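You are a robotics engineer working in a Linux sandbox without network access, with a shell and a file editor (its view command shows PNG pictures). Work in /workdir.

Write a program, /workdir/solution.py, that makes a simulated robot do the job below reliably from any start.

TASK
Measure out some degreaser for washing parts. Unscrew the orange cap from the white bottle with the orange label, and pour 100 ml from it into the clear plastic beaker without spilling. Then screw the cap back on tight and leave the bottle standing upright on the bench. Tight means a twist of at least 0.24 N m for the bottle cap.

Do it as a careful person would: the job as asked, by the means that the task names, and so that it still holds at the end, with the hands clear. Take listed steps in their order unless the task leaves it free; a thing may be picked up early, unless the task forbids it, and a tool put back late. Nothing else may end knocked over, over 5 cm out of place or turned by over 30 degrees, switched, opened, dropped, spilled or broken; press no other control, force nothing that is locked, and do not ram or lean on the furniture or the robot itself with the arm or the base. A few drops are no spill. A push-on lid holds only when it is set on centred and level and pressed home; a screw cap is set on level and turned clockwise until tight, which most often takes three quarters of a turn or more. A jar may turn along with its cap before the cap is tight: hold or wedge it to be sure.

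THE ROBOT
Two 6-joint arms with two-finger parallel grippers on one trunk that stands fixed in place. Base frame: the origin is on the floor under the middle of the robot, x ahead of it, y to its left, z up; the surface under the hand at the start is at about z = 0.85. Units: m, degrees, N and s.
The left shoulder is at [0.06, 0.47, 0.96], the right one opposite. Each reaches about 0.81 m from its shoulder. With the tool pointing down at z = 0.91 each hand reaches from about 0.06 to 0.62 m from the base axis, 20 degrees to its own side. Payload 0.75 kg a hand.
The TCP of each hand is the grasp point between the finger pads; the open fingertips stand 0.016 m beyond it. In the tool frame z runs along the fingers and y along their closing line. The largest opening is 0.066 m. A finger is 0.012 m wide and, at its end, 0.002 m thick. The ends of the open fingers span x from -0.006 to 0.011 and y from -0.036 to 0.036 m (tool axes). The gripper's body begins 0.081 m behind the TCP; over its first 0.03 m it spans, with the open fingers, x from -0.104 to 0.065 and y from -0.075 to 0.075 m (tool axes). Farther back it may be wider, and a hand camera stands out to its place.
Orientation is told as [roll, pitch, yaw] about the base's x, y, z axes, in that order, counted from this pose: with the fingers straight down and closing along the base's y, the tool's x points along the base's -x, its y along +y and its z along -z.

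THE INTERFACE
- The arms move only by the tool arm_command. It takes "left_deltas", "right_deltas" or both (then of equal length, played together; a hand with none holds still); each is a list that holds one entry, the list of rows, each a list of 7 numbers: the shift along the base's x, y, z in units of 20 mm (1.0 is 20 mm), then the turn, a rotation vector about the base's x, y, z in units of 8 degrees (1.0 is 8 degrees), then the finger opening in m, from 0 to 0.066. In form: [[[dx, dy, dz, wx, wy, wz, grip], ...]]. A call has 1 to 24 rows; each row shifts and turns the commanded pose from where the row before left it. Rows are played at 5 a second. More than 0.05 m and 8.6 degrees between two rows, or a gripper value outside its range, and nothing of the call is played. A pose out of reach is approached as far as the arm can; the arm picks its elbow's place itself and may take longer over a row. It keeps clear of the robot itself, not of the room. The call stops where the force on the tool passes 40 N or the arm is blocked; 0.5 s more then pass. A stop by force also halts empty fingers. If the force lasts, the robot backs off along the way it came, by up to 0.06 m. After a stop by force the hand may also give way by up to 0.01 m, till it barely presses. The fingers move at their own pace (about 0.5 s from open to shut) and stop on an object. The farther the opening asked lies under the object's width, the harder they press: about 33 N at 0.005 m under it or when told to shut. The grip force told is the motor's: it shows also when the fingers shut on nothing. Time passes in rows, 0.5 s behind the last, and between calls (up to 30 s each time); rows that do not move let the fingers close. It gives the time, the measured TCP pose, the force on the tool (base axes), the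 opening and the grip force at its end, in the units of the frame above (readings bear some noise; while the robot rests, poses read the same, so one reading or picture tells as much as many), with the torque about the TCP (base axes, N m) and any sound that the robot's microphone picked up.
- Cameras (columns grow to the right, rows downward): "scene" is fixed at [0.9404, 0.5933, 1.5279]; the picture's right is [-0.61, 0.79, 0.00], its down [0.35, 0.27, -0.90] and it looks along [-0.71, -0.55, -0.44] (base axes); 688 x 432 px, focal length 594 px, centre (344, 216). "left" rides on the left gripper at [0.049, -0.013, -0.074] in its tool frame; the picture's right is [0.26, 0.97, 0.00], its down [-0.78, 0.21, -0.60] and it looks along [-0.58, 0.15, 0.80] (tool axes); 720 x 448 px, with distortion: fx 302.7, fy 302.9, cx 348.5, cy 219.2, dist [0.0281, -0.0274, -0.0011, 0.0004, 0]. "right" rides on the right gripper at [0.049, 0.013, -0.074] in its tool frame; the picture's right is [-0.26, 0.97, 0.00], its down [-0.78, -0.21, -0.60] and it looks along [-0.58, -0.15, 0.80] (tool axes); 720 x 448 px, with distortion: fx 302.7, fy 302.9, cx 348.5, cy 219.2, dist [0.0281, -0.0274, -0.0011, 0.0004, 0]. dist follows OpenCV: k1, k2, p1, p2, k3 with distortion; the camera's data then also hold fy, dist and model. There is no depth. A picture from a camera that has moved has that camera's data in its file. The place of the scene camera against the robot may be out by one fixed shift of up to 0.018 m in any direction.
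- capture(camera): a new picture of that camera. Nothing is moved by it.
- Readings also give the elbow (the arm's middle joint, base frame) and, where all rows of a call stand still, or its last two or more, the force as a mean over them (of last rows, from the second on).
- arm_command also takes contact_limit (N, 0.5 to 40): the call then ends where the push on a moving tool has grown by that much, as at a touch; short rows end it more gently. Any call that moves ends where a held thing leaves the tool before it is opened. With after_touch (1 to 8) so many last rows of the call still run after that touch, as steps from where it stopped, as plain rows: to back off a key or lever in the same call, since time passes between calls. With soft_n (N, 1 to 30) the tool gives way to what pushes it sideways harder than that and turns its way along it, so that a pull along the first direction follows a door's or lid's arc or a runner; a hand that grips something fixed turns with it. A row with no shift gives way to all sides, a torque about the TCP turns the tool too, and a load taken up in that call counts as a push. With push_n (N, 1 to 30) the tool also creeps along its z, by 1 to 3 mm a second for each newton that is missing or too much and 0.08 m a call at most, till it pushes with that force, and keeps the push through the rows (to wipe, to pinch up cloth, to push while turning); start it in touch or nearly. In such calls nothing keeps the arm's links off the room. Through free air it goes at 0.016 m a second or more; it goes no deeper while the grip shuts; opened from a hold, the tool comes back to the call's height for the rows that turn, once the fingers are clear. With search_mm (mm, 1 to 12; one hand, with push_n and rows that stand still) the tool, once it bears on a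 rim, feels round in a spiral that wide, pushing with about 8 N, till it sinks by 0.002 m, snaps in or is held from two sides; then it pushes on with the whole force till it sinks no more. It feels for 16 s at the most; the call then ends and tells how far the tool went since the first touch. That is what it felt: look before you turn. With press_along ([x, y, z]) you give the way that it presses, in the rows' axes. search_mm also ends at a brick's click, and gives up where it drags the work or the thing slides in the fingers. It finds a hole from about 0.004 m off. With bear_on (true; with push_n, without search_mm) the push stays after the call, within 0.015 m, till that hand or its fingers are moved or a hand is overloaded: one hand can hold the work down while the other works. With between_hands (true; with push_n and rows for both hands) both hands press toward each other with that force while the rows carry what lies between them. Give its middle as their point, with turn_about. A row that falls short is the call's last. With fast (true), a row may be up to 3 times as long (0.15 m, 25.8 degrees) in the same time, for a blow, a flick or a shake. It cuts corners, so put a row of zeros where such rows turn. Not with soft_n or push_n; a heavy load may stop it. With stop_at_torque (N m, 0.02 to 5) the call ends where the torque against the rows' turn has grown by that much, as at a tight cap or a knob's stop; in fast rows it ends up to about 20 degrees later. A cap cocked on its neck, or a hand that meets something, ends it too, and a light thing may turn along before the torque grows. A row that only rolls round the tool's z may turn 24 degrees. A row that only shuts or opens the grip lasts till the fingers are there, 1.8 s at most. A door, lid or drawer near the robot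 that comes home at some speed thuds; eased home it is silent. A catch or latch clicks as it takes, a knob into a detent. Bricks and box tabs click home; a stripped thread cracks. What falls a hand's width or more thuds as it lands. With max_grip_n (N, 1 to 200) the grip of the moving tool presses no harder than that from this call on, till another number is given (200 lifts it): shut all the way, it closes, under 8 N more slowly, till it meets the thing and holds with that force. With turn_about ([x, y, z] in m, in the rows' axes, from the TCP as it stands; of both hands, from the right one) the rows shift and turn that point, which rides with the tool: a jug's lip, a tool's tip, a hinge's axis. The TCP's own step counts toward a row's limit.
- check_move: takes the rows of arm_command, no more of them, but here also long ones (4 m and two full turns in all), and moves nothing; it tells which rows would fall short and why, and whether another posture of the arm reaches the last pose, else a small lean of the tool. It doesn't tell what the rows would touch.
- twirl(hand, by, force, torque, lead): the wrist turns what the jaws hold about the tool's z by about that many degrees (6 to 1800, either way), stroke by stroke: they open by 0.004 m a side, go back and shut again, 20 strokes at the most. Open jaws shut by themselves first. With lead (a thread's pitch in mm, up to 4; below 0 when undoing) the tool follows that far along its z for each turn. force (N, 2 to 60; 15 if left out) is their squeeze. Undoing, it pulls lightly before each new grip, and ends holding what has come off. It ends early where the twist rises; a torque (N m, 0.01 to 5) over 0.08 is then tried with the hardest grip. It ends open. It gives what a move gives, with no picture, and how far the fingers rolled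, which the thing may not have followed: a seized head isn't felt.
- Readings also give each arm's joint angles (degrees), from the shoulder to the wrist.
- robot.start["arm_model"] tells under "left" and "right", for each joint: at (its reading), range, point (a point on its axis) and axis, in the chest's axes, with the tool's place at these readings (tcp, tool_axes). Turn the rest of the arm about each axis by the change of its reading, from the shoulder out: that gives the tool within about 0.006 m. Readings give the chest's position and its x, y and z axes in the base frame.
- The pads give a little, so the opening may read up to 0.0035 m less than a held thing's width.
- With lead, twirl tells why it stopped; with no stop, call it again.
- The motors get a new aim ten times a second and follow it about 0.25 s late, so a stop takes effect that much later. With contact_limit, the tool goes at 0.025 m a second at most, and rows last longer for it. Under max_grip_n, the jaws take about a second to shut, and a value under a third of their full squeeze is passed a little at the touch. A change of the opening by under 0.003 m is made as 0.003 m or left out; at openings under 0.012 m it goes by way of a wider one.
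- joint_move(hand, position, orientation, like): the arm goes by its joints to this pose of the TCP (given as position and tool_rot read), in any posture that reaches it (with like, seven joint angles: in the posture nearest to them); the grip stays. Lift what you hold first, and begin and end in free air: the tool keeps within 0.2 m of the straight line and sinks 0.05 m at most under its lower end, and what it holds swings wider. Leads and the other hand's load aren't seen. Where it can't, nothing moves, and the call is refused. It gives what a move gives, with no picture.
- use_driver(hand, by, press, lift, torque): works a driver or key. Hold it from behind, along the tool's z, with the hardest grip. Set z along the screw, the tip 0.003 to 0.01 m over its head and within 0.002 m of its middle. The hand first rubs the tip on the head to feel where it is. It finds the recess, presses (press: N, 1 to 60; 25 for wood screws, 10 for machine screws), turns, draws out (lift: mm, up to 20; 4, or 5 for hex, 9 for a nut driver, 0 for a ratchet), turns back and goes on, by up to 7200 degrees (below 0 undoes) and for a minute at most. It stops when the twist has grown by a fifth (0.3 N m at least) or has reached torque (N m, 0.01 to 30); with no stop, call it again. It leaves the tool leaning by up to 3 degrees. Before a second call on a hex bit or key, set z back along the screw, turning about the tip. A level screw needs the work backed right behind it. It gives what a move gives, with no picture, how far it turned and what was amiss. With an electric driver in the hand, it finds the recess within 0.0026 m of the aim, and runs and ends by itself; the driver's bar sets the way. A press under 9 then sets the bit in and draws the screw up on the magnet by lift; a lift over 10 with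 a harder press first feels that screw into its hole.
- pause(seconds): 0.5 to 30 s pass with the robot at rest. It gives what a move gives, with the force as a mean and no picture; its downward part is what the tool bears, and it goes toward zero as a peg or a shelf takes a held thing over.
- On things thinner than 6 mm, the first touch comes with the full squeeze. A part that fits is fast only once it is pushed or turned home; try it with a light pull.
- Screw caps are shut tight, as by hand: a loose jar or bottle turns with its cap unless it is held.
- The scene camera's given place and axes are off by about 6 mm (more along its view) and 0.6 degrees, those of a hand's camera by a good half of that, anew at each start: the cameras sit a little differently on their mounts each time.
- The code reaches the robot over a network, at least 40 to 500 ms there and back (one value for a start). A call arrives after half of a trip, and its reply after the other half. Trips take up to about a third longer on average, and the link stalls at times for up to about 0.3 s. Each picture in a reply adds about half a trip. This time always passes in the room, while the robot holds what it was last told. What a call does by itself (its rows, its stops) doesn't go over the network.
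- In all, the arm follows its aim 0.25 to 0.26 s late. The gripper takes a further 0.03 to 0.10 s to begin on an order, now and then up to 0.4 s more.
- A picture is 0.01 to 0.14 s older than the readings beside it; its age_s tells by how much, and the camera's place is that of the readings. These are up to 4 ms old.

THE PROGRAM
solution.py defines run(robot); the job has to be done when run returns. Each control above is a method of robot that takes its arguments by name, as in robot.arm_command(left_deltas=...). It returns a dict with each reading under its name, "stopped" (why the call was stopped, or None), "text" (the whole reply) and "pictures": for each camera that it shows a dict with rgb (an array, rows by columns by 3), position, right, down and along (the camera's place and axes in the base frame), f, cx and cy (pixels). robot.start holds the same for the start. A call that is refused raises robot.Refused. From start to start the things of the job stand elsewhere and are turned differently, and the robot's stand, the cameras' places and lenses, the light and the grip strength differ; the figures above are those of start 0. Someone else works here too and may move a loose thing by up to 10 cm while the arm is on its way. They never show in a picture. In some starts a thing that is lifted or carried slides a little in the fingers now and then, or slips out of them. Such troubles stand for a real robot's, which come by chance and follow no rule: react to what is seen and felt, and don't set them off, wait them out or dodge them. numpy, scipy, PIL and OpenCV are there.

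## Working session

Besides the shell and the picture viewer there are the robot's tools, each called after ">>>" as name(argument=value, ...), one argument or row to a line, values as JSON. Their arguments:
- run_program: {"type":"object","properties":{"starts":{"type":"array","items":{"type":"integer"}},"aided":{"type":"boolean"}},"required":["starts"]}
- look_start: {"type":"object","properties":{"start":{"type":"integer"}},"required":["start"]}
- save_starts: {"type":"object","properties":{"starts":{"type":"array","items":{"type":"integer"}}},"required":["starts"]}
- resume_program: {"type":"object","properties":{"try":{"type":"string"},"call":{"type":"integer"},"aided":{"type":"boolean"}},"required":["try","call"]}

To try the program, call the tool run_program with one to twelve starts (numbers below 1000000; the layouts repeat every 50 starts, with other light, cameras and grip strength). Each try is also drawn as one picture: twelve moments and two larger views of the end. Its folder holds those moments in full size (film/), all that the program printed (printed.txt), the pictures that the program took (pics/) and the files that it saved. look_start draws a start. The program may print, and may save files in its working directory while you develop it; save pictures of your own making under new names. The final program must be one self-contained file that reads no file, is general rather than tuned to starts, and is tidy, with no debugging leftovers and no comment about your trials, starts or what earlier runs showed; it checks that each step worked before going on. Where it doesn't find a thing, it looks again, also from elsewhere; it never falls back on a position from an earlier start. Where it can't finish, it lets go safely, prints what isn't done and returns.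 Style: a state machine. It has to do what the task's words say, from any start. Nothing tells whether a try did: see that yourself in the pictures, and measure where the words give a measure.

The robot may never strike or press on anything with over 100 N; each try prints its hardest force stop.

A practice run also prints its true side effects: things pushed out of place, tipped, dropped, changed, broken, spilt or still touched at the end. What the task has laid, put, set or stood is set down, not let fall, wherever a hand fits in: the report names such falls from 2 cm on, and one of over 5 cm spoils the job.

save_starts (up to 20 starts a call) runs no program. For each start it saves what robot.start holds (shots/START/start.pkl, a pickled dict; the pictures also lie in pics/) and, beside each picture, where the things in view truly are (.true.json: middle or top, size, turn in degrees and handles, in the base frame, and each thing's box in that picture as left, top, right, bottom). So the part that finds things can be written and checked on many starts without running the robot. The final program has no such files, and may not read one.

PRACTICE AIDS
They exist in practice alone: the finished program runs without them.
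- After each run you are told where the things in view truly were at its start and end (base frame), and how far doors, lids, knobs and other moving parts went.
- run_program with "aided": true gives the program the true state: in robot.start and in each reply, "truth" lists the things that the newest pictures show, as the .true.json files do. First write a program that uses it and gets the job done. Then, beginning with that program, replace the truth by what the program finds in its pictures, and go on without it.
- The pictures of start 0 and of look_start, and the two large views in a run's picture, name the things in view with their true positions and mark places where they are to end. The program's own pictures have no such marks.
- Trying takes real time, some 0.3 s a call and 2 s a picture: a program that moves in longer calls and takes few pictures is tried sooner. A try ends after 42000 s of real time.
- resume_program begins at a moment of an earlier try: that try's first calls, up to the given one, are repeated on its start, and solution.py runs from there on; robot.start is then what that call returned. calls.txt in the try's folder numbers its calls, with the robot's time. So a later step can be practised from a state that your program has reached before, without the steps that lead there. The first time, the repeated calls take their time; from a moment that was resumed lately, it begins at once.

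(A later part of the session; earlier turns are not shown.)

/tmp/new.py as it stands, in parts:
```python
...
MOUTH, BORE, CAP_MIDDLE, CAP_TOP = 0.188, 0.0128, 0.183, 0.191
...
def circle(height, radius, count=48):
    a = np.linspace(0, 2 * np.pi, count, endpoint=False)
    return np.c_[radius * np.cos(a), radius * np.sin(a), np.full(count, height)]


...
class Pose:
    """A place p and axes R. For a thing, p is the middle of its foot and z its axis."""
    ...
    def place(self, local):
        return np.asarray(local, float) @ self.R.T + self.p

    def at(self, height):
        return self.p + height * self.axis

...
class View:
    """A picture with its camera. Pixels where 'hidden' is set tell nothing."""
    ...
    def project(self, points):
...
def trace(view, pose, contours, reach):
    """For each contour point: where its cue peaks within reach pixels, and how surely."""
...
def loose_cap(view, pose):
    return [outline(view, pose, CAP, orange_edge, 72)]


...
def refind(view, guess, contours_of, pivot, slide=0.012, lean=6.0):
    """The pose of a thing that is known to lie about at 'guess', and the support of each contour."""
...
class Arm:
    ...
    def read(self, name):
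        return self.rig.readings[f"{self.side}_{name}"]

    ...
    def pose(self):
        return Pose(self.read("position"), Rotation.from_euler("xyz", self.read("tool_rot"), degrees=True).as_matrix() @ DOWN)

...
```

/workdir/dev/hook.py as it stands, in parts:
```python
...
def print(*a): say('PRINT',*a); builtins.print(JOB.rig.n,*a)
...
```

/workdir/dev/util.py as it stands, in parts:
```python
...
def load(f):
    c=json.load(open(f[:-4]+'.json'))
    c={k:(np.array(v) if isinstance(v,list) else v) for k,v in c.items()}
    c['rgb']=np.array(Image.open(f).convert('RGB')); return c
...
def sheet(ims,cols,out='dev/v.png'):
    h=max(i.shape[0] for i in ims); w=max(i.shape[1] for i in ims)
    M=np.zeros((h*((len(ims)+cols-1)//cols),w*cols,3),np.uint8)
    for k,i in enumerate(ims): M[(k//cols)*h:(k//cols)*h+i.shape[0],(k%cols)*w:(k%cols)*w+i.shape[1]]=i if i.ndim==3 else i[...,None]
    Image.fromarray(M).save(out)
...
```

```bash
cd /workdir && cat dev/hook.py dev/e21.py dev/util.py; cat dev/t44.py; ls runs/065_start2/ runs/065_start2/pics | tail -50; grep -n "" runs/065_start2/log.txt | tail -80 | cut -c1-260
```

```text
# ======== dev hook
import pickle, time, builtins
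_log=open('log.txt','w')
def say(*a): builtins.print(*a,file=_log,flush=True)
def print(*a): say('PRINT',*a); builtins.print(JOB.rig.n,*a)
np.set_printoptions(precision=4, suppress=True, linewidth=220)
TRUTH={}; PICS=[0]; HEARD=set()
_call=Rig.call
def call(self,name,**a):
    try: r=_call(self,name,**a)
    except Setback as e: say('  !! refused',e); raise
    self.n=getattr(self,'n',0)+1
    if name=='capture': PICS[0]+=1
    if 'truth' in r: TRUTH.update({t['name']:t for t in r['truth']})
    if r.get('stopped') or 'out of reach' in r['text']: say(f'  [{self.n}] !!',name,[l for l in r['text'].split('\n') if 'stop' in l or 'reach' in l])
    for l in r['text'].split('\n'):
        if any(w in l for w in('sound','heard','microph')): say(f'  [{self.n}] ~~',l)
    return r
Rig.call=call
def tr():
    return ' '.join(f"{n[-3:]}={TRUTH[n]['centre']}/{TRUTH[n]['tilt']}/{TRUTH[n]['yaw']:.0f}" for n in ('degreaser bottle','bottle cap','wash beaker') if n in TRUTH)
def st(arm): return f"{arm.side} p={arm.pose.p} aim-p={np.round((arm.aim.p-arm.pose.p)*1000)} w={arm.width} q={arm.read('joint angles')}"
def log(job,*a): say(f"[{getattr(job.rig,'n',0)} t={job.rig.readings['time_s']}]",*a)
def lit(v):
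    if isinstance(v,Pose): return f'Pose({v.p.tolist()},{v.R.tolist()})'
    if isinstance(v,np.ndarray): return f'np.array({np.round(v.astype(float),3).tolist() if v.size>100 else v.tolist()})'.replace('nan','np.nan')
    if isinstance(v,(np.floating,np.bool_,np.integer)): return repr(v.item())
    if isinstance(v,(list,tuple)): return '['+','.join(map(lit,v))+']'
    if isinstance(v,Counter): return f'Counter({dict(v)})'
    if isinstance(v,dict): return '{'+','.join(f'{k!r}:{lit(x)}' for k,x in v.items())+'}'
    return repr(v) if isinstance(v,(int,float,str,bool)) else 'None'
def save(job,tag):
    d={'job':{k:v for k,v in vars(job).items() if k not in('rig','left','right')},'n':job.rig.n,'tag':tag}
    for a in(job.left,job.right): d[a.side]={k:v for k,v in vars(a).items() if k!='rig'}
    d['readings']={k:v for k,v in job.rig.readings.items() if k.startswith(('left_','right_','time_s'))}
    open(f'state_{job.rig.n}.txt','w').write(lit(d))
    say(f'== {job.rig.n} t={job.rig.readings["time_s"]} {tag}')
def wrap(name,after=None,state=False):
    f=getattr(Job,name)
    def g(self,*a,**k):
        if state: save(self,name)
        try: r=f(self,*a,**k)
        except Setback as e:
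            if state: log(self,'SETBACK',e,st(self.left),st(self.right),tr())
            raise
        if after and after(self,r): log(self,name,after(self,r))
        return r
    g.__name__=name; setattr(Job,name,g)
RESUME=None
def job_for(robot):
    global JOB
    if RESUME: robot.start={**RESUME['readings'],**robot.start}
    j=JOB=Job(robot); j.rig.n=0
    if 'truth' in robot.start: TRUTH.update({t['name']:t for t in robot.start['truth']})
    if RESUME:
        vars(j).update(RESUME['job']); vars(j.left).update(RESUME['left']); vars(j.right).update(RESUME['right']); j.rig.n=RESUME['n']
        first=getattr(j,RESUME['tag']); real=j.survey
        def survey(): del j.survey; return first
        j.survey=survey
    return j
for _n in 'survey approach fetch straddle grasp regrip bring centre unscrew lay_cap seek_cap pick_cap carry take_aim follow_beaker pour resume top_up put_back offer seat retake tighten let_go shut_right take_stock give_up'.split(): wrap(_n,None,True)
wrap('survey',lambda j,r:f'{j.bottle.p} {j.beaker_at} {tr()}')
wrap('hover',lambda j,r:f'err={r*1000:.1f} cap={j.bottle.at(CAP_MIDDLE)} ax={j.bottle.axis[:2]} {tr()}')
wrap('look_round',lambda j,r:f'{j.beaker_at} to_room={j.to_room} bench={j.bench:.4f} edge={j.edge:.3f} gap={j.bottle.p[0]-j.edge:.3f} {tr()}')
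wrap('note_standing',lambda j,r:f'held={j.held.p[0]*1000:.1f} b={j.bottle.p} {st(j.right)} {tr()}')
wrap('haul',lambda j,r:st(j.right))
wrap('sight_spout',lambda j,r:f'{r} sup={np.round(SUP[-1],2)} pic={PICS[0]}' if not r or j.tilt<60 else '')
wrap('sight_cap',lambda j,r:f'in tool {j.left.pose.inverse.place(r.at(CAP_TOP))*1000} {(j.left.pose.R.T@r.axis)[:2]} cam={j.left.camera_known:.2f} sup={np.round(SUP[-1],2)} {st(j.left)}')
wrap('take_cap',lambda j,r:f'{st(j.left)} gf={j.left.read("grip_force")} {tr()}')
wrap('sight_mouth',lambda j,r:f'cap {j.cap.at(CAP_TOP)*1000} {j.cap.axis[:2]} mouth in cap {(j.left.pose@j.cap).inverse.place(j.mouth.at(MOUTH))*1000} {((j.left.pose@j.cap).R.T@j.mouth.axis)[:2]} {tr()}')
wrap('gauge',lambda j,r:f'tilt {j.tilt:.1f}/{angle((j.right.pose@j.held).axis,UP):.1f} V={r:.1f} sup={np.round(SUP[-1],2)} edge={EDGE[-1]:.4f} off={np.round(1000*(j.right.pose.p-j.over_beaker(j.tilt).p))} rim={j.rim} w={j.right.width}')
wrap('lift',lambda j,r:st(j.right))
wrap('hook',lambda j,r:f'gap={j.cap_gap()*1000:.1f} {st(j.left)}')
wrap('pull_cap',lambda j,r:f'{r} {st(j.left)}')
wrap('tighten',lambda j,r:f'turned={j.turned:.0f} idle={j.idle:.2f} {np.round(TW[-20:],2)} w={j.left.width} {tr()}')
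wrap('take_aim',lambda j,r:f'way={j.way:.0f} rim={j.rim} dry={np.round(np.nanmedian(j.dry,1)[::14],2) if np.ndim(j.dry) else 0} {tr()}')
RATIO=[0];EDGE=[0];TW=[]
SUP=[0]
_rf=refind
def refind(*a,**k):
    r=_rf(*a,**k); SUP.append(r[1]); return r
_vo=volume_of
def volume_of(tint):
    v=_vo(tint); t=tint[:,np.isfinite(tint).all(0)]
    EDGE.append((-gaussian_filter1d(np.median(t,1),4,order=1,mode="nearest")*(LEVELS>POOL_FLOOR+.003)).max())
    np.save(f'tint_{JOB.rig.n}.npy',tint.astype(np.float16)); return v
_roll=Arm.roll
def roll(self,d,*a,**k):
    r=_roll(self,d,*a,**k)
    if self.side=='left' and d==1.5: TW.append(self.twist)
    return r
Arm.roll=roll
_land=Arm.land
def land(self):
    a=st(self); _land(self); say('   land from',a[:60],'to',st(self)[:60])
Arm.land=land
def run(robot): job_for(robot).run()
def par(h):
    t=-h.p@h.axis; return f'h={t*1000:.1f} at={np.round(h.at(t)*1000,1)} lean={np.degrees(h.axis[2]):.1f} side={np.degrees(h.axis[1]):.1f}'
_fh=find_hold
def find_hold(v,capped):
    r=_fh(v,capped); log(JOB,'find_hold',r and (par(r),np.round([support(v,v.tool@r,[c]) for c in held_bottle(v,v.tool@r,capped)],2)),'was',par(JOB.held),'w',JOB.right.width,JOB.girth); return r
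wrap('lean',lambda j,r:f'{r:.1f} {st(j.right)} {tr()}')
_fl=find_leaning
def find_leaning(v,g,h,c):
    r=_fl(v,g,h,c); log(JOB,'find_leaning',r and np.round([support(v,r,[k]) for k in leaning_bottle(v,r,c)],2)); return r
wrap('lay_cap',lambda j,r:f'lying={j.lying.at(CAP_MIDDLE)} up={j.lying.axis[:2]} {st(j.left)} {tr()}')
wrap('pick_cap',lambda j,r:f'{r.__name__} lying={j.lying.at(CAP_MIDDLE)} cap={j.cap and j.cap.at(CAP_TOP)*1000} {st(j.left)} {tr()}')
wrap('seek_cap',lambda j,r:f'lying={j.lying.at(CAP_MIDDLE)} {tr()}')
wrap('free_left',lambda j,r:f'{st(j.left)}')
def run(robot):
    j=job_for(robot); L=j.left; s=which()
    exact=norm(np.subtract(PLACES[s],TRUTH['degreaser bottle']['centre'][:2]))<.002
    off={2:[0,0,0],5:[0.02,.10,0],9:[0,-.05,0],13:[.06,.16,0.05]}.get(s if exact else -1)
    if off is not None:
        real=j.offer
        def carry():
            j.dosed=True; L.swing_to(PARK); return j.bring
        def offer():
            del j.offer
            L.go(L.pose.shifted(off),.02,.01,2); L.grip(OPEN); L.grip(0.0); j.rig.scene(); L.look(); say('DROPPED',st(L),tr())
            return j.offer
        j.carry,j.offer=carry,offer
    j.run()
import json,glob,pickle,numpy as np,cv2
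from PIL import Image
def load(f):
    c=json.load(open(f[:-4]+'.json'))
    c={k:(np.array(v) if isinstance(v,list) else v) for k,v in c.items()}
    c['rgb']=np.array(Image.open(f).convert('RGB')); return c
def truth(s): return {t['name']:t for c in('scene','left','right') for t in json.load(open(f'shots/{s}/pics/000_{c}.true.json'))['things']}
def sheet(ims,cols,out='dev/v.png'):
    h=max(i.shape[0] for i in ims); w=max(i.shape[1] for i in ims)
    M=np.zeros((h*((len(ims)+cols-1)//cols),w*cols,3),np.uint8)
    for k,i in enumerate(ims): M[(k//cols)*h:(k//cols)*h+i.shape[0],(k%cols)*w:(k%cols)*w+i.shape[1]]=i if i.ndim==3 else i[...,None]
    Image.fromarray(M).save(out)
COL=[(0,0,0),(230,25,75),(60,180,75),(0,130,200),(245,130,48),(145,30,180),(70,200,200),(240,50,230),(128,128,0),(128,0,0),(0,0,128),(128,128,128)]
def plot(curves,w=780,h=420,xstep=5,title=''):
    im=np.full((h,w,3),255,np.uint8); xs=np.concatenate([c[0] for c in curves]); ys=np.concatenate([c[1] for c in curves])
    x0,x1,y0,y1=xs.min(),xs.max(),np.nanmin(ys),np.nanmax(ys)+1e-9
    X=lambda x:(np.asarray(x)-x0)/(x1-x0)*(w-50)+45; Y=lambda y:h-20-(np.asarray(y)-y0)/(y1-y0)*(h-30)
    for x in np.arange(np.ceil(x0/xstep)*xstep,x1,xstep): cv2.line(im,(int(X(x)),0),(int(X(x)),h-18),(220,)*3); cv2.putText(im,f'{x:g}',(int(X(x))-8,h-5),0,.4,(0,0,0))
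    st=10**np.floor(np.log10((y1-y0)/2.5))
    if (y1-y0)/st>12: st*=2
    for y in np.arange(np.ceil(y0/st)*st,y1,st): cv2.line(im,(45,int(Y(y))),(w,int(Y(y))),(220,)*3); cv2.putText(im,f'{y:.3g}',(0,int(Y(y))+4),0,.4,(0,0,0))
    for k,c in enumerate(curves):
        cv2.polylines(im,[np.round(np.c_[X(c[0]),Y(np.nan_to_num(c[1]))]*16).astype(np.int32)],False,COL[k%12],1,cv2.LINE_AA,4)
        if len(c)>2: cv2.putText(im,str(c[2]),(w-60,14+14*k),0,.45,COL[k%12])
    cv2.putText(im,title,(60,14),0,.5,(0,0,0)); return im
import glob,sys
exec(open('/tmp/new.py').read()); exec(open('dev/util.py').read())
g=Pose([.4,.33,BENCH-.175])
for f in sorted(glob.glob('runs/044_start29/pics/*.png'))[-5:]+sorted(glob.glob('runs/044_start8/pics/*.png'))[-5:]:
    v=View(load(f)); r=find_lying_cap(v,g); print(f, r and r.at(CAP_MIDDLE).round(3), len(orange_spots(v)))
n=0
for f in sorted(glob.glob('runs/06[12]_start*/pics/*scene.png')):
    v=View(load(f)); r=find_lying_cap(v,g); n+=1
    if r: print('FP',f,r.at(CAP_MIDDLE).round(3))
print(n)
172_scene.json
172_scene.png
176_left.json
176_left.png
180_left.json
180_left.png
184_left.json
184_left.png
187_left.json
187_left.png
190_scene.json
190_scene.png
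191_scene.json
191_scene.png
195_left.json
195_left.png
199_left.json
199_left.png
203_left.json
203_left.png
206_left.json
206_left.png
209_scene.json
209_scene.png
210_scene.json
210_scene.png
214_left.json
214_left.png
218_left.json
218_left.png
221_left.json
221_left.png
226_left.json
226_left.png
229_scene.json
229_scene.png
230_scene.json
230_scene.png
234_left.json
234_left.png
238_left.json
238_left.png
241_left.json
241_left.png
245_left.json
245_left.png
248_scene.json
248_scene.png
249_scene.json
249_scene.png
45:== 92 t=152.3 pick_cap
46:[100 t=175.8] sight_cap in tool [ 7.4854 -6.0116 46.9286] [-0.0063  0.0048] cam=0.85 sup=[0.85] left p=[0.3737 0.3392 0.9114] aim-p=[ 2. -0. -7.] w=0.066 q=[23.0, 4.7, 0.0, 113.8, -0.6, 63.8, 151.2]
47:[103 t=179.4] sight_cap in tool [ 0.5232 -0.5411 21.6215] [0.0007 0.0013] cam=0.85 sup=[0.77] left p=[0.382  0.3376 0.8863] aim-p=[ 2. -0. -7.] w=0.066 q=[22.7, 8.3, 0.0, 114.5, -0.6, 59.1, 151.1]
48:[106 t=183.4] SETBACK the left hand does not see the cap left p=[0.3829 0.3379 0.8664] aim-p=[ 1. -0. -8.] w=0.066 q=[22.5, 10.5, 0.0, 115.9, -0.6, 55.2, 150.9] right p=[0.3678 0.15   0.9417] aim-p=[-0. -1.  7.] w=0.0624 q=[66.7, 47.4, 0.0, 81.3, 16.0, -42.
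49:PRINT pick_cap: the left hand does not see the cap
50:== 106 t=183.4 take_stock
51:== 106 t=183.4 put_back
52:== 108 t=189.1 bring
53:[109 t=189.1] find_leaning [1.   0.84 0.91]
54:[109 t=189.1] lean 0.9 right p=[0.3676 0.1501 0.9418] aim-p=[-0. -1.  7.] w=0.0624 q=[66.7, 47.4, 0.0, 81.3, 16.0, -42.7, -13.0] tle=[0.38, 0.141, 0.944]/0/0 cap=[0.383, 0.334, 0.858]/0/-25 ker=[0.473, -0.075, 0.895]/0/-170
55:[110 t=189.1] look_round [ 0.4597 -0.0673  0.9499] to_room=[ 0.0098 -0.0034  0.    ] bench=0.8609 edge=0.283 gap=0.087 tle=[0.38, 0.141, 0.944]/0/0 cap=[0.383, 0.334, 0.858]/0/-25 ker=[0.473, -0.075, 0.895]/0/-170
56:== 110 t=189.1 pick_cap
57:[118 t=211.1] sight_cap in tool [ 7.0731 -7.4098 45.9982] [-0.0099 -0.0041] cam=0.85 sup=[0.84] left p=[0.3725 0.3382 0.9103] aim-p=[ 2. -1. -7.] w=0.066 q=[23.5, 4.7, 0.0, 114.1, -1.2, 63.4, 151.8]
58:[121 t=214.7] sight_cap in tool [-0.028  -0.7149 20.8113] [0.0024 0.0029] cam=0.85 sup=[0.78] left p=[0.3821 0.3371 0.8859] aim-p=[ 2.  0. -7.] w=0.066 q=[22.6, 8.4, 0.0, 114.4, -0.5, 59.0, 150.6]
59:[124 t=218.5] SETBACK the left hand does not see the cap left p=[0.3824 0.3384 0.8665] aim-p=[ 2. -0. -7.] w=0.0657 q=[22.4, 10.4, 0.0, 116.0, -0.4, 55.2, 150.4] right p=[0.3675 0.15   0.9418] aim-p=[-0. -1.  7.] w=0.0624 q=[66.7, 47.4, 0.0, 81.3, 16.0, -42
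60:PRINT pick_cap: the left hand does not see the cap
61:== 124 t=218.5 take_stock
62:== 124 t=218.5 put_back
63:== 126 t=224.3 bring
64:[127 t=224.3] find_leaning [1.   0.84 0.92]
65:[127 t=224.3] lean 0.9 right p=[0.3675 0.15   0.9418] aim-p=[-0. -1.  7.] w=0.0624 q=[66.7, 47.3, 0.0, 81.3, 16.0, -42.7, -13.0] tle=[0.38, 0.141, 0.944]/0/0 cap=[0.383, 0.334, 0.858]/0/-25 ker=[0.473, -0.075, 0.895]/0/-170
66:[128 t=224.3] look_round [ 0.4597 -0.0673  0.9499] to_room=[ 0.0098 -0.0034  0.    ] bench=0.8609 edge=0.283 gap=0.087 tle=[0.38, 0.141, 0.944]/0/0 cap=[0.383, 0.334, 0.858]/0/-25 ker=[0.473, -0.075, 0.895]/0/-170
67:== 128 t=224.3 pick_cap
68:[136 t=245.0] sight_cap in tool [ 6.4305 -4.7272 47.6743] [-0.0011 -0.0041] cam=0.85 sup=[0.83] left p=[0.3749 0.3392 0.9121] aim-p=[ 2. -2. -7.] w=0.066 q=[23.0, 4.6, 0.0, 113.8, -1.0, 63.4, 151.3]
69:[139 t=248.4] sight_cap in tool [ 0.7497 -1.259  20.9201] [ 0.0006 -0.0006] cam=0.85 sup=[0.78] left p=[0.3813 0.3371 0.8858] aim-p=[ 3. -1. -6.] w=0.066 q=[22.8, 8.3, 0.0, 114.6, -0.7, 58.9, 151.0]
70:[142 t=252.2] SETBACK the left hand does not see the cap left p=[0.3829 0.338  0.8665] aim-p=[ 2. -1. -7.] w=0.0657 q=[22.6, 10.5, 0.0, 115.9, -0.6, 55.3, 150.7] right p=[0.3675 0.15   0.9418] aim-p=[-0. -1.  7.] w=0.0624 q=[66.7, 47.3, 0.0, 81.3, 16.0, -42
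71:PRINT pick_cap: the left hand does not see the cap
72:== 142 t=252.2 take_stock
73:== 142 t=252.2 put_back
74:== 144 t=257.9 bring
75:[145 t=257.9] find_leaning [1.   0.83 0.92]
76:[145 t=257.9] lean 0.7 right p=[0.3674 0.15   0.9418] aim-p=[ 0. -1.  7.] w=0.0624 q=[66.7, 47.3, 0.0, 81.3, 16.0, -42.7, -13.0] tle=[0.379, 0.141, 0.944]/0/0 cap=[0.383, 0.334, 0.858]/0/-25 ker=[0.473, -0.075, 0.895]/0/-170
77:[146 t=257.9] look_round [ 0.4597 -0.0673  0.9499] to_room=[ 0.0098 -0.0034  0.    ] bench=0.8609 edge=0.283 gap=0.087 tle=[0.379, 0.141, 0.944]/0/0 cap=[0.383, 0.334, 0.858]/0/-25 ker=[0.473, -0.075, 0.895]/0/-170
78:== 146 t=257.9 pick_cap
79:[154 t=279.7] sight_cap in tool [ 7.6566 -6.3715 44.4415] [-0.0029  0.003 ] cam=0.85 sup=[0.82] left p=[0.3731 0.3393 0.909 ] aim-p=[ 3. -1. -5.] w=0.066 q=[23.0, 4.7, 0.0, 114.3, -0.6, 63.1, 151.1]
80:[157 t=283.1] sight_cap in tool [-0.0683 -0.6292 21.1684] [0.0024 0.0013] cam=0.85 sup=[0.77] left p=[0.3823 0.337  0.8861] aim-p=[ 2. -1. -5.] w=0.066 q=[22.7, 8.4, 0.0, 114.4, -0.6, 59.0, 151.1]
81:[160 t=287.2] SETBACK the left hand does not see the cap left p=[0.3831 0.3373 0.8665] aim-p=[ 2. -0. -5.] w=0.066 q=[22.6, 10.6, 0.0, 115.8, -0.6, 55.3, 151.0] right p=[0.3678 0.1498 0.9419] aim-p=[-0. -0.  7.] w=0.062 q=[66.7, 47.3, 0.0, 81.3, 16.0, -42.7
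82:PRINT pick_cap: the left hand does not see the cap
83:== 160 t=287.2 take_stock
84:== 160 t=287.2 put_back
85:== 162 t=292.8 bring
86:[163 t=292.8] find_leaning [1.   0.84 0.95]
87:[163 t=292.8] lean 0.9 right p=[0.3677 0.1498 0.9419] aim-p=[-0. -0.  7.] w=0.062 q=[66.7, 47.3, 0.0, 81.3, 16.0, -42.7, -13.0] tle=[0.379, 0.141, 0.944]/0/0 cap=[0.383, 0.334, 0.858]/0/-25 ker=[0.473, -0.075, 0.895]/0/-170
88:[164 t=292.8] look_round [ 0.4597 -0.0673  0.9499] to_room=[ 0.0098 -0.0034  0.    ] bench=0.8609 edge=0.283 gap=0.087 tle=[0.379, 0.141, 0.944]/0/0 cap=[0.383, 0.334, 0.858]/0/-25 ker=[0.473, -0.075, 0.895]/0/-170
89:== 164 t=292.8 pick_cap
90:[172 t=315.3] sight_cap in tool [ 8.814  -6.8893 45.7525] [-0.0046  0.0027] cam=0.85 sup=[0.84] left p=[0.3723 0.3397 0.9102] aim-p=[ 2. -1. -5.] w=0.066 q=[23.0, 4.5, 0.0, 114.3, -0.7, 63.3, 150.8]
91:[175 t=318.8] sight_cap in tool [ 0.3946 -1.4961 21.8969] [-0.0029  0.0029] cam=0.85 sup=[0.81] left p=[0.3814 0.3369 0.8867] aim-p=[ 3. -1. -6.] w=0.066 q=[22.8, 8.3, 0.0, 114.4, -0.7, 59.4, 150.9]
92:[178 t=322.8] SETBACK the left hand does not see the cap left p=[0.3833 0.3372 0.8665] aim-p=[ 2.  0. -6.] w=0.066 q=[22.6, 10.5, 0.0, 115.9, -0.6, 55.1, 150.8] right p=[0.3677 0.1498 0.9419] aim-p=[-0. -0.  7.] w=0.062 q=[66.7, 47.3, 0.0, 81.3, 16.0, -42.7
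93:PRINT pick_cap: the left hand does not see the cap
94:== 178 t=322.8 take_stock
95:== 178 t=322.8 put_back
96:== 180 t=328.3 bring
97:[181 t=328.3] find_leaning [1.   0.84 0.91]
98:[181 t=328.3] lean 0.8 right p=[0.3676 0.1499 0.9419] aim-p=[-0. -1.  7.] w=0.062 q=[66.7, 47.3, 0.0, 81.3, 16.0, -42.7, -12.9] tle=[0.379, 0.141, 0.944]/0/0 cap=[0.383, 0.334, 0.858]/0/-25 ker=[0.473, -0.075, 0.895]/0/-170
99:[182 t=328.3] look_round [ 0.4597 -0.0673  0.9499] to_room=[ 0.0098 -0.0034  0.    ] bench=0.8609 edge=0.283 gap=0.087 tle=[0.379, 0.141, 0.944]/0/0 cap=[0.383, 0.334, 0.858]/0/-25 ker=[0.473, -0.075, 0.895]/0/-170
100:== 182 t=328.3 pick_cap
101:[190 t=351.1] sight_cap in tool [ 7.1979 -6.0718 46.3724] [ 0.0006 -0.0023] cam=0.85 sup=[0.83] left p=[0.3734 0.3393 0.9107] aim-p=[ 3. -2. -6.] w=0.066 q=[23.1, 4.5, 0.0, 114.3, -0.8, 63.0, 151.2]
102:[193 t=354.5] sight_cap in tool [ 1.7208 -1.2538 19.088 ] [-0.0081  0.0081] cam=0.85 sup=[0.77] left p=[0.3807 0.3378 0.884 ] aim-p=[ 4. -2. -4.] w=0.066 q=[22.7, 8.7, 0.0, 114.4, -0.5, 59.4, 150.6]
103:[197 t=359.4] SETBACK the left hand does not see the cap left p=[0.3832 0.3371 0.8666] aim-p=[ 1. -0. -7.] w=0.0657 q=[22.7, 10.5, 0.0, 115.9, -0.6, 55.1, 150.8] right p=[0.3677 0.1499 0.9419] aim-p=[-0. -1.  7.] w=0.062 q=[66.7, 47.3, 0.0, 81.3, 16.0, -42
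104:PRINT pick_cap: the left hand does not see the cap
105:== 197 t=359.4 take_stock
106:== 197 t=359.4 put_back
107:== 199 t=365.1 bring
108:[200 t=365.1] find_leaning [1.   0.82 0.91]
109:[200 t=365.1] lean 0.9 right p=[0.3676 0.1499 0.9419] aim-p=[-0. -1.  7.] w=0.062 q=[66.7, 47.3, 0.0, 81.3, 16.0, -42.7, -12.9] tle=[0.379, 0.141, 0.944]/0/1 cap=[0.383, 0.334, 0.858]/0/-25 ker=[0.473, -0.075, 0.895]/0/-170
110:[201 t=365.1] look_round [ 0.4597 -0.0673  0.9499] to_room=[ 0.0098 -0.0034  0.    ] bench=0.8609 edge=0.283 gap=0.087 tle=[0.379, 0.141, 0.944]/0/1 cap=[0.383, 0.334, 0.858]/0/-25 ker=[0.473, -0.075, 0.895]/0/-170
111:== 201 t=365.1 pick_cap
112:[209 t=386.6] sight_cap in tool [ 6.8806 -5.1479 45.2018] [-0.0046  0.0029] cam=0.85 sup=[0.83] left p=[0.3746 0.3394 0.9097] aim-p=[ 2. -1. -6.] w=0.066 q=[22.9, 5.0, 0.0, 113.8, -0.7, 63.4, 150.9]
113:[212 t=390.0] sight_cap in tool [-0.1728 -1.3287 21.2091] [0.0006 0.0011] cam=0.85 sup=[0.78] left p=[0.3819 0.3365 0.886 ] aim-p=[ 2. -0. -6.] w=0.066 q=[22.9, 8.4, 0.0, 114.4, -0.7, 59.1, 150.9]
114:[215 t=394.0] SETBACK the left hand does not see the cap left p=[0.3819 0.3374 0.8665] aim-p=[ 3.  0. -7.] w=0.066 q=[22.7, 10.4, 0.0, 116.0, -0.7, 55.3, 150.8] right p=[0.3677 0.1499 0.9419] aim-p=[-0. -1.  7.] w=0.062 q=[66.7, 47.3, 0.0, 81.3, 16.0, -42.
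115:PRINT pick_cap: the left hand does not see the cap
116:== 215 t=394.0 take_stock
117:== 215 t=394.0 put_back
118:== 217 t=399.7 bring
119:[218 t=399.7] find_leaning [1.   0.82 0.92]
120:[218 t=399.7] lean 0.8 right p=[0.3676 0.1499 0.9419] aim-p=[-0. -1.  7.] w=0.062 q=[66.7, 47.3, 0.0, 81.3, 16.0, -42.7, -12.9] tle=[0.379, 0.141, 0.944]/0/1 cap=[0.383, 0.334, 0.858]/0/-25 ker=[0.473, -0.075, 0.895]/0/-170
121:[219 t=399.7] look_round [ 0.4597 -0.0673  0.9499] to_room=[ 0.0098 -0.0034  0.    ] bench=0.8609 edge=0.283 gap=0.087 tle=[0.379, 0.141, 0.944]/0/1 cap=[0.383, 0.334, 0.858]/0/-25 ker=[0.473, -0.075, 0.895]/0/-170
122:== 219 t=399.7 give_up
123:[221 t=414.1] free_left left p=[0.4221 0.4303 1.1564] aim-p=[-2. -0.  4.] w=0.066 q=[7.3, -2.4, 0.0, 74.6, -1.8, 98.7, 96.5]
124:PRINT Not done: the cap is not screwed back on tight; the bottle was not seen standing free
```

```bash
cd /workdir && cat src/*.py > /tmp/new.py && cat > dev/t65.py <<'EOF'
import glob,sys
exec(open('/tmp/new.py').read()); exec(open('dev/util.py').read())
ims=[]
for n in (116,121,124):
    f=f'runs/065_start2/pics/{n}_left.png'
    c=load(f); v=View(c)
    g=Pose([.382,.338,.8665-.191])
    pose,(s,)=refind(v,g,loose_cap,CAP_MIDDLE,0.012,1.0)
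    cs=loose_cap(v,pose)
    pts,nor,tg,off,sure=trace(v,pose,cs,3)
    im=cv2.resize(c['rgb'],None,fx=2,fy=2,interpolation=cv2.INTER_CUBIC)
    for p,o,su in zip(v.project(pose.place(pts)),off,sure):
        cv2.circle(im,(int(p[0]*2+.5),int(p[1]*2+.5)),2,(0,255,0) if abs(o)<1.5 and su>.7 else (0,0,255) if abs(o)<1.5 else (255,0,255),-1)
    u=v.project(pose.at(CAP_MIDDLE)).astype(int)*2
    print(n,s,pose.at(CAP_TOP),np.round(off,1),np.round(sure,1))
    ims.append(im[max(u[1]-250,0):u[1]+250,u[0]-300:u[0]+300])
sheet(ims,3)
EOF
python3 dev/t65.py
```

```text
116 0.9575163258446587 [0.37488852 0.34204982 0.85944819] [ 0.1  0.1  0.  -0.1 -0.1 -0.1 -0.1  0.1  0.2  0.1  0.1 -0.  -0.1 -0.
 -0.2 -0.3 -0.3 -0.4 -0.3 -0.2 -0.2 -0.1  0.  -0.  -0.2 -0.4 -0.3 -0.1
  0.  -0.1 -0.1  0.1  0.3  0.3  0.3  0.4  0.6  0.7  0.7  0.8  0.7  0.6
  0.5  0.2  0.1 -0.1 -0.3 -0.2 -0.3 -0.4 -0.6 -0.6 -0.7 -0.7 -0.8 -0.8
 -0.8 -0.6 -0.2 -0.  -0.1 -0.2 -0.   0.1  0.2  0.3  0.9  0.9  0.7  0.6
  0.5  0.3] [1.  1.  1.  1.  1.  1.  0.9 1.  1.  1.  0.9 0.9 1.  1.  1.  1.  1.  0.9
 1.  1.  1.  1.  1.  1.  1.  0.9 0.9 0.9 0.9 1.  1.  1.  0.9 1.  1.  0.9
 1.  0.9 0.9 1.  1.  1.  1.  1.  1.  1.  1.  1.  1.  0.9 0.9 1.  1.  0.9
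 0.9 0.9 0.9 0.9 0.9 0.9 0.9 0.9 1.  1.  0.9 0.9 0.9 0.9 1.  1.  1.  1. ]
121 0.8444214901990361 [0.38270795 0.33888248 0.8664174 ] [-0.4 -0.1 -0.4 -0.3 -0.4 -0.3  0.1  0.1  0.1  0.2  0.2  0.1  0.2  0.3
  0.1  0.1  0.1  0.   0.1 -0.   0.1 -0.1 -0.  -0.  -0.  -0.1 -0.2  0.1
 -0.3 -0.1 -0.3 -0.2 -0.1 -0.4 -0.2  0.   0.3  0.7  0.7  0.3  0.1 -0.3
  0.1  0.7  0.3  0.   0.  -1.3 -2.5 -2.   0.4 -0.5 -0.2 -0.5 -0.3  0.2
 -0.9 -0.3 -0.4 -0.2  0.4 -0.2  0.3  0.3 -0.3 -0.7 -0.9  0.3  0.5  1.
  0.1 -0.1] [1.  1.  1.  1.  1.  1.  1.  1.  1.  1.  1.  1.  1.  1.  1.  1.  1.  1.
 1.  1.  1.  1.  1.  1.  1.  1.  0.9 1.  1.  1.  1.  1.  1.  1.  0.9 1.
 0.9 0.9 1.  0.9 1.  1.  1.  0.9 0.9 0.8 0.8 0.5 0.4 0.3 0.5 0.4 0.5 0.3
 0.4 0.5 0.6 0.5 0.4 0.6 0.7 0.6 0.7 0.7 0.7 0.8 0.9 0.9 1.  0.9 1.  1. ]
124 0.7731746166116662 [0.38344378 0.33863338 0.86720905] [-0.4 -0.2 -0.5 -0.5 -0.2 -0.2 -0.4 -0.4 -0.1 -0.1  0.   0.   0.2 -0.1
  0.   0.3  0.1  0.4  0.4  0.3  0.   0.5  0.3  0.1  0.1 -0.3 -0.3 -0.4
 -0.4 -0.3 -0.2 -0.6 -0.1  0.3 -0.1 -0.   0.4 -0.3  0.1  0.3  0.7  0.3
  0.6  0.5 -0.4 -0.4 -0.2 -1.5 -1.  -0.2  0.2 -0.5 -0.5 -1.3 -0.4  2.
 -0.3 -1.  -0.7 -3.   1.2  0.3  0.3  0.3  0.3  0.5  0.7  0.2  0.9  1.1
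  0.4  0. ] [1.  1.  0.9 0.8 0.9 1.  0.9 1.  1.  1.  1.  1.  1.  1.  1.  1.  1.  1.
 1.  1.  1.  1.  1.  1.  1.  1.  1.  1.  1.  1.  0.9 1.  1.  1.  1.  1.
 1.  0.9 0.8 0.7 0.7 0.8 0.8 0.8 0.6 0.7 0.5 0.4 0.3 0.4 0.3 0.4 0.3 0.3
 0.4 0.3 0.5 0.4 0.6 0.3 0.3 0.5 0.5 0.6 0.7 0.7 0.6 0.7 0.9 0.9 1.  1. ]
```

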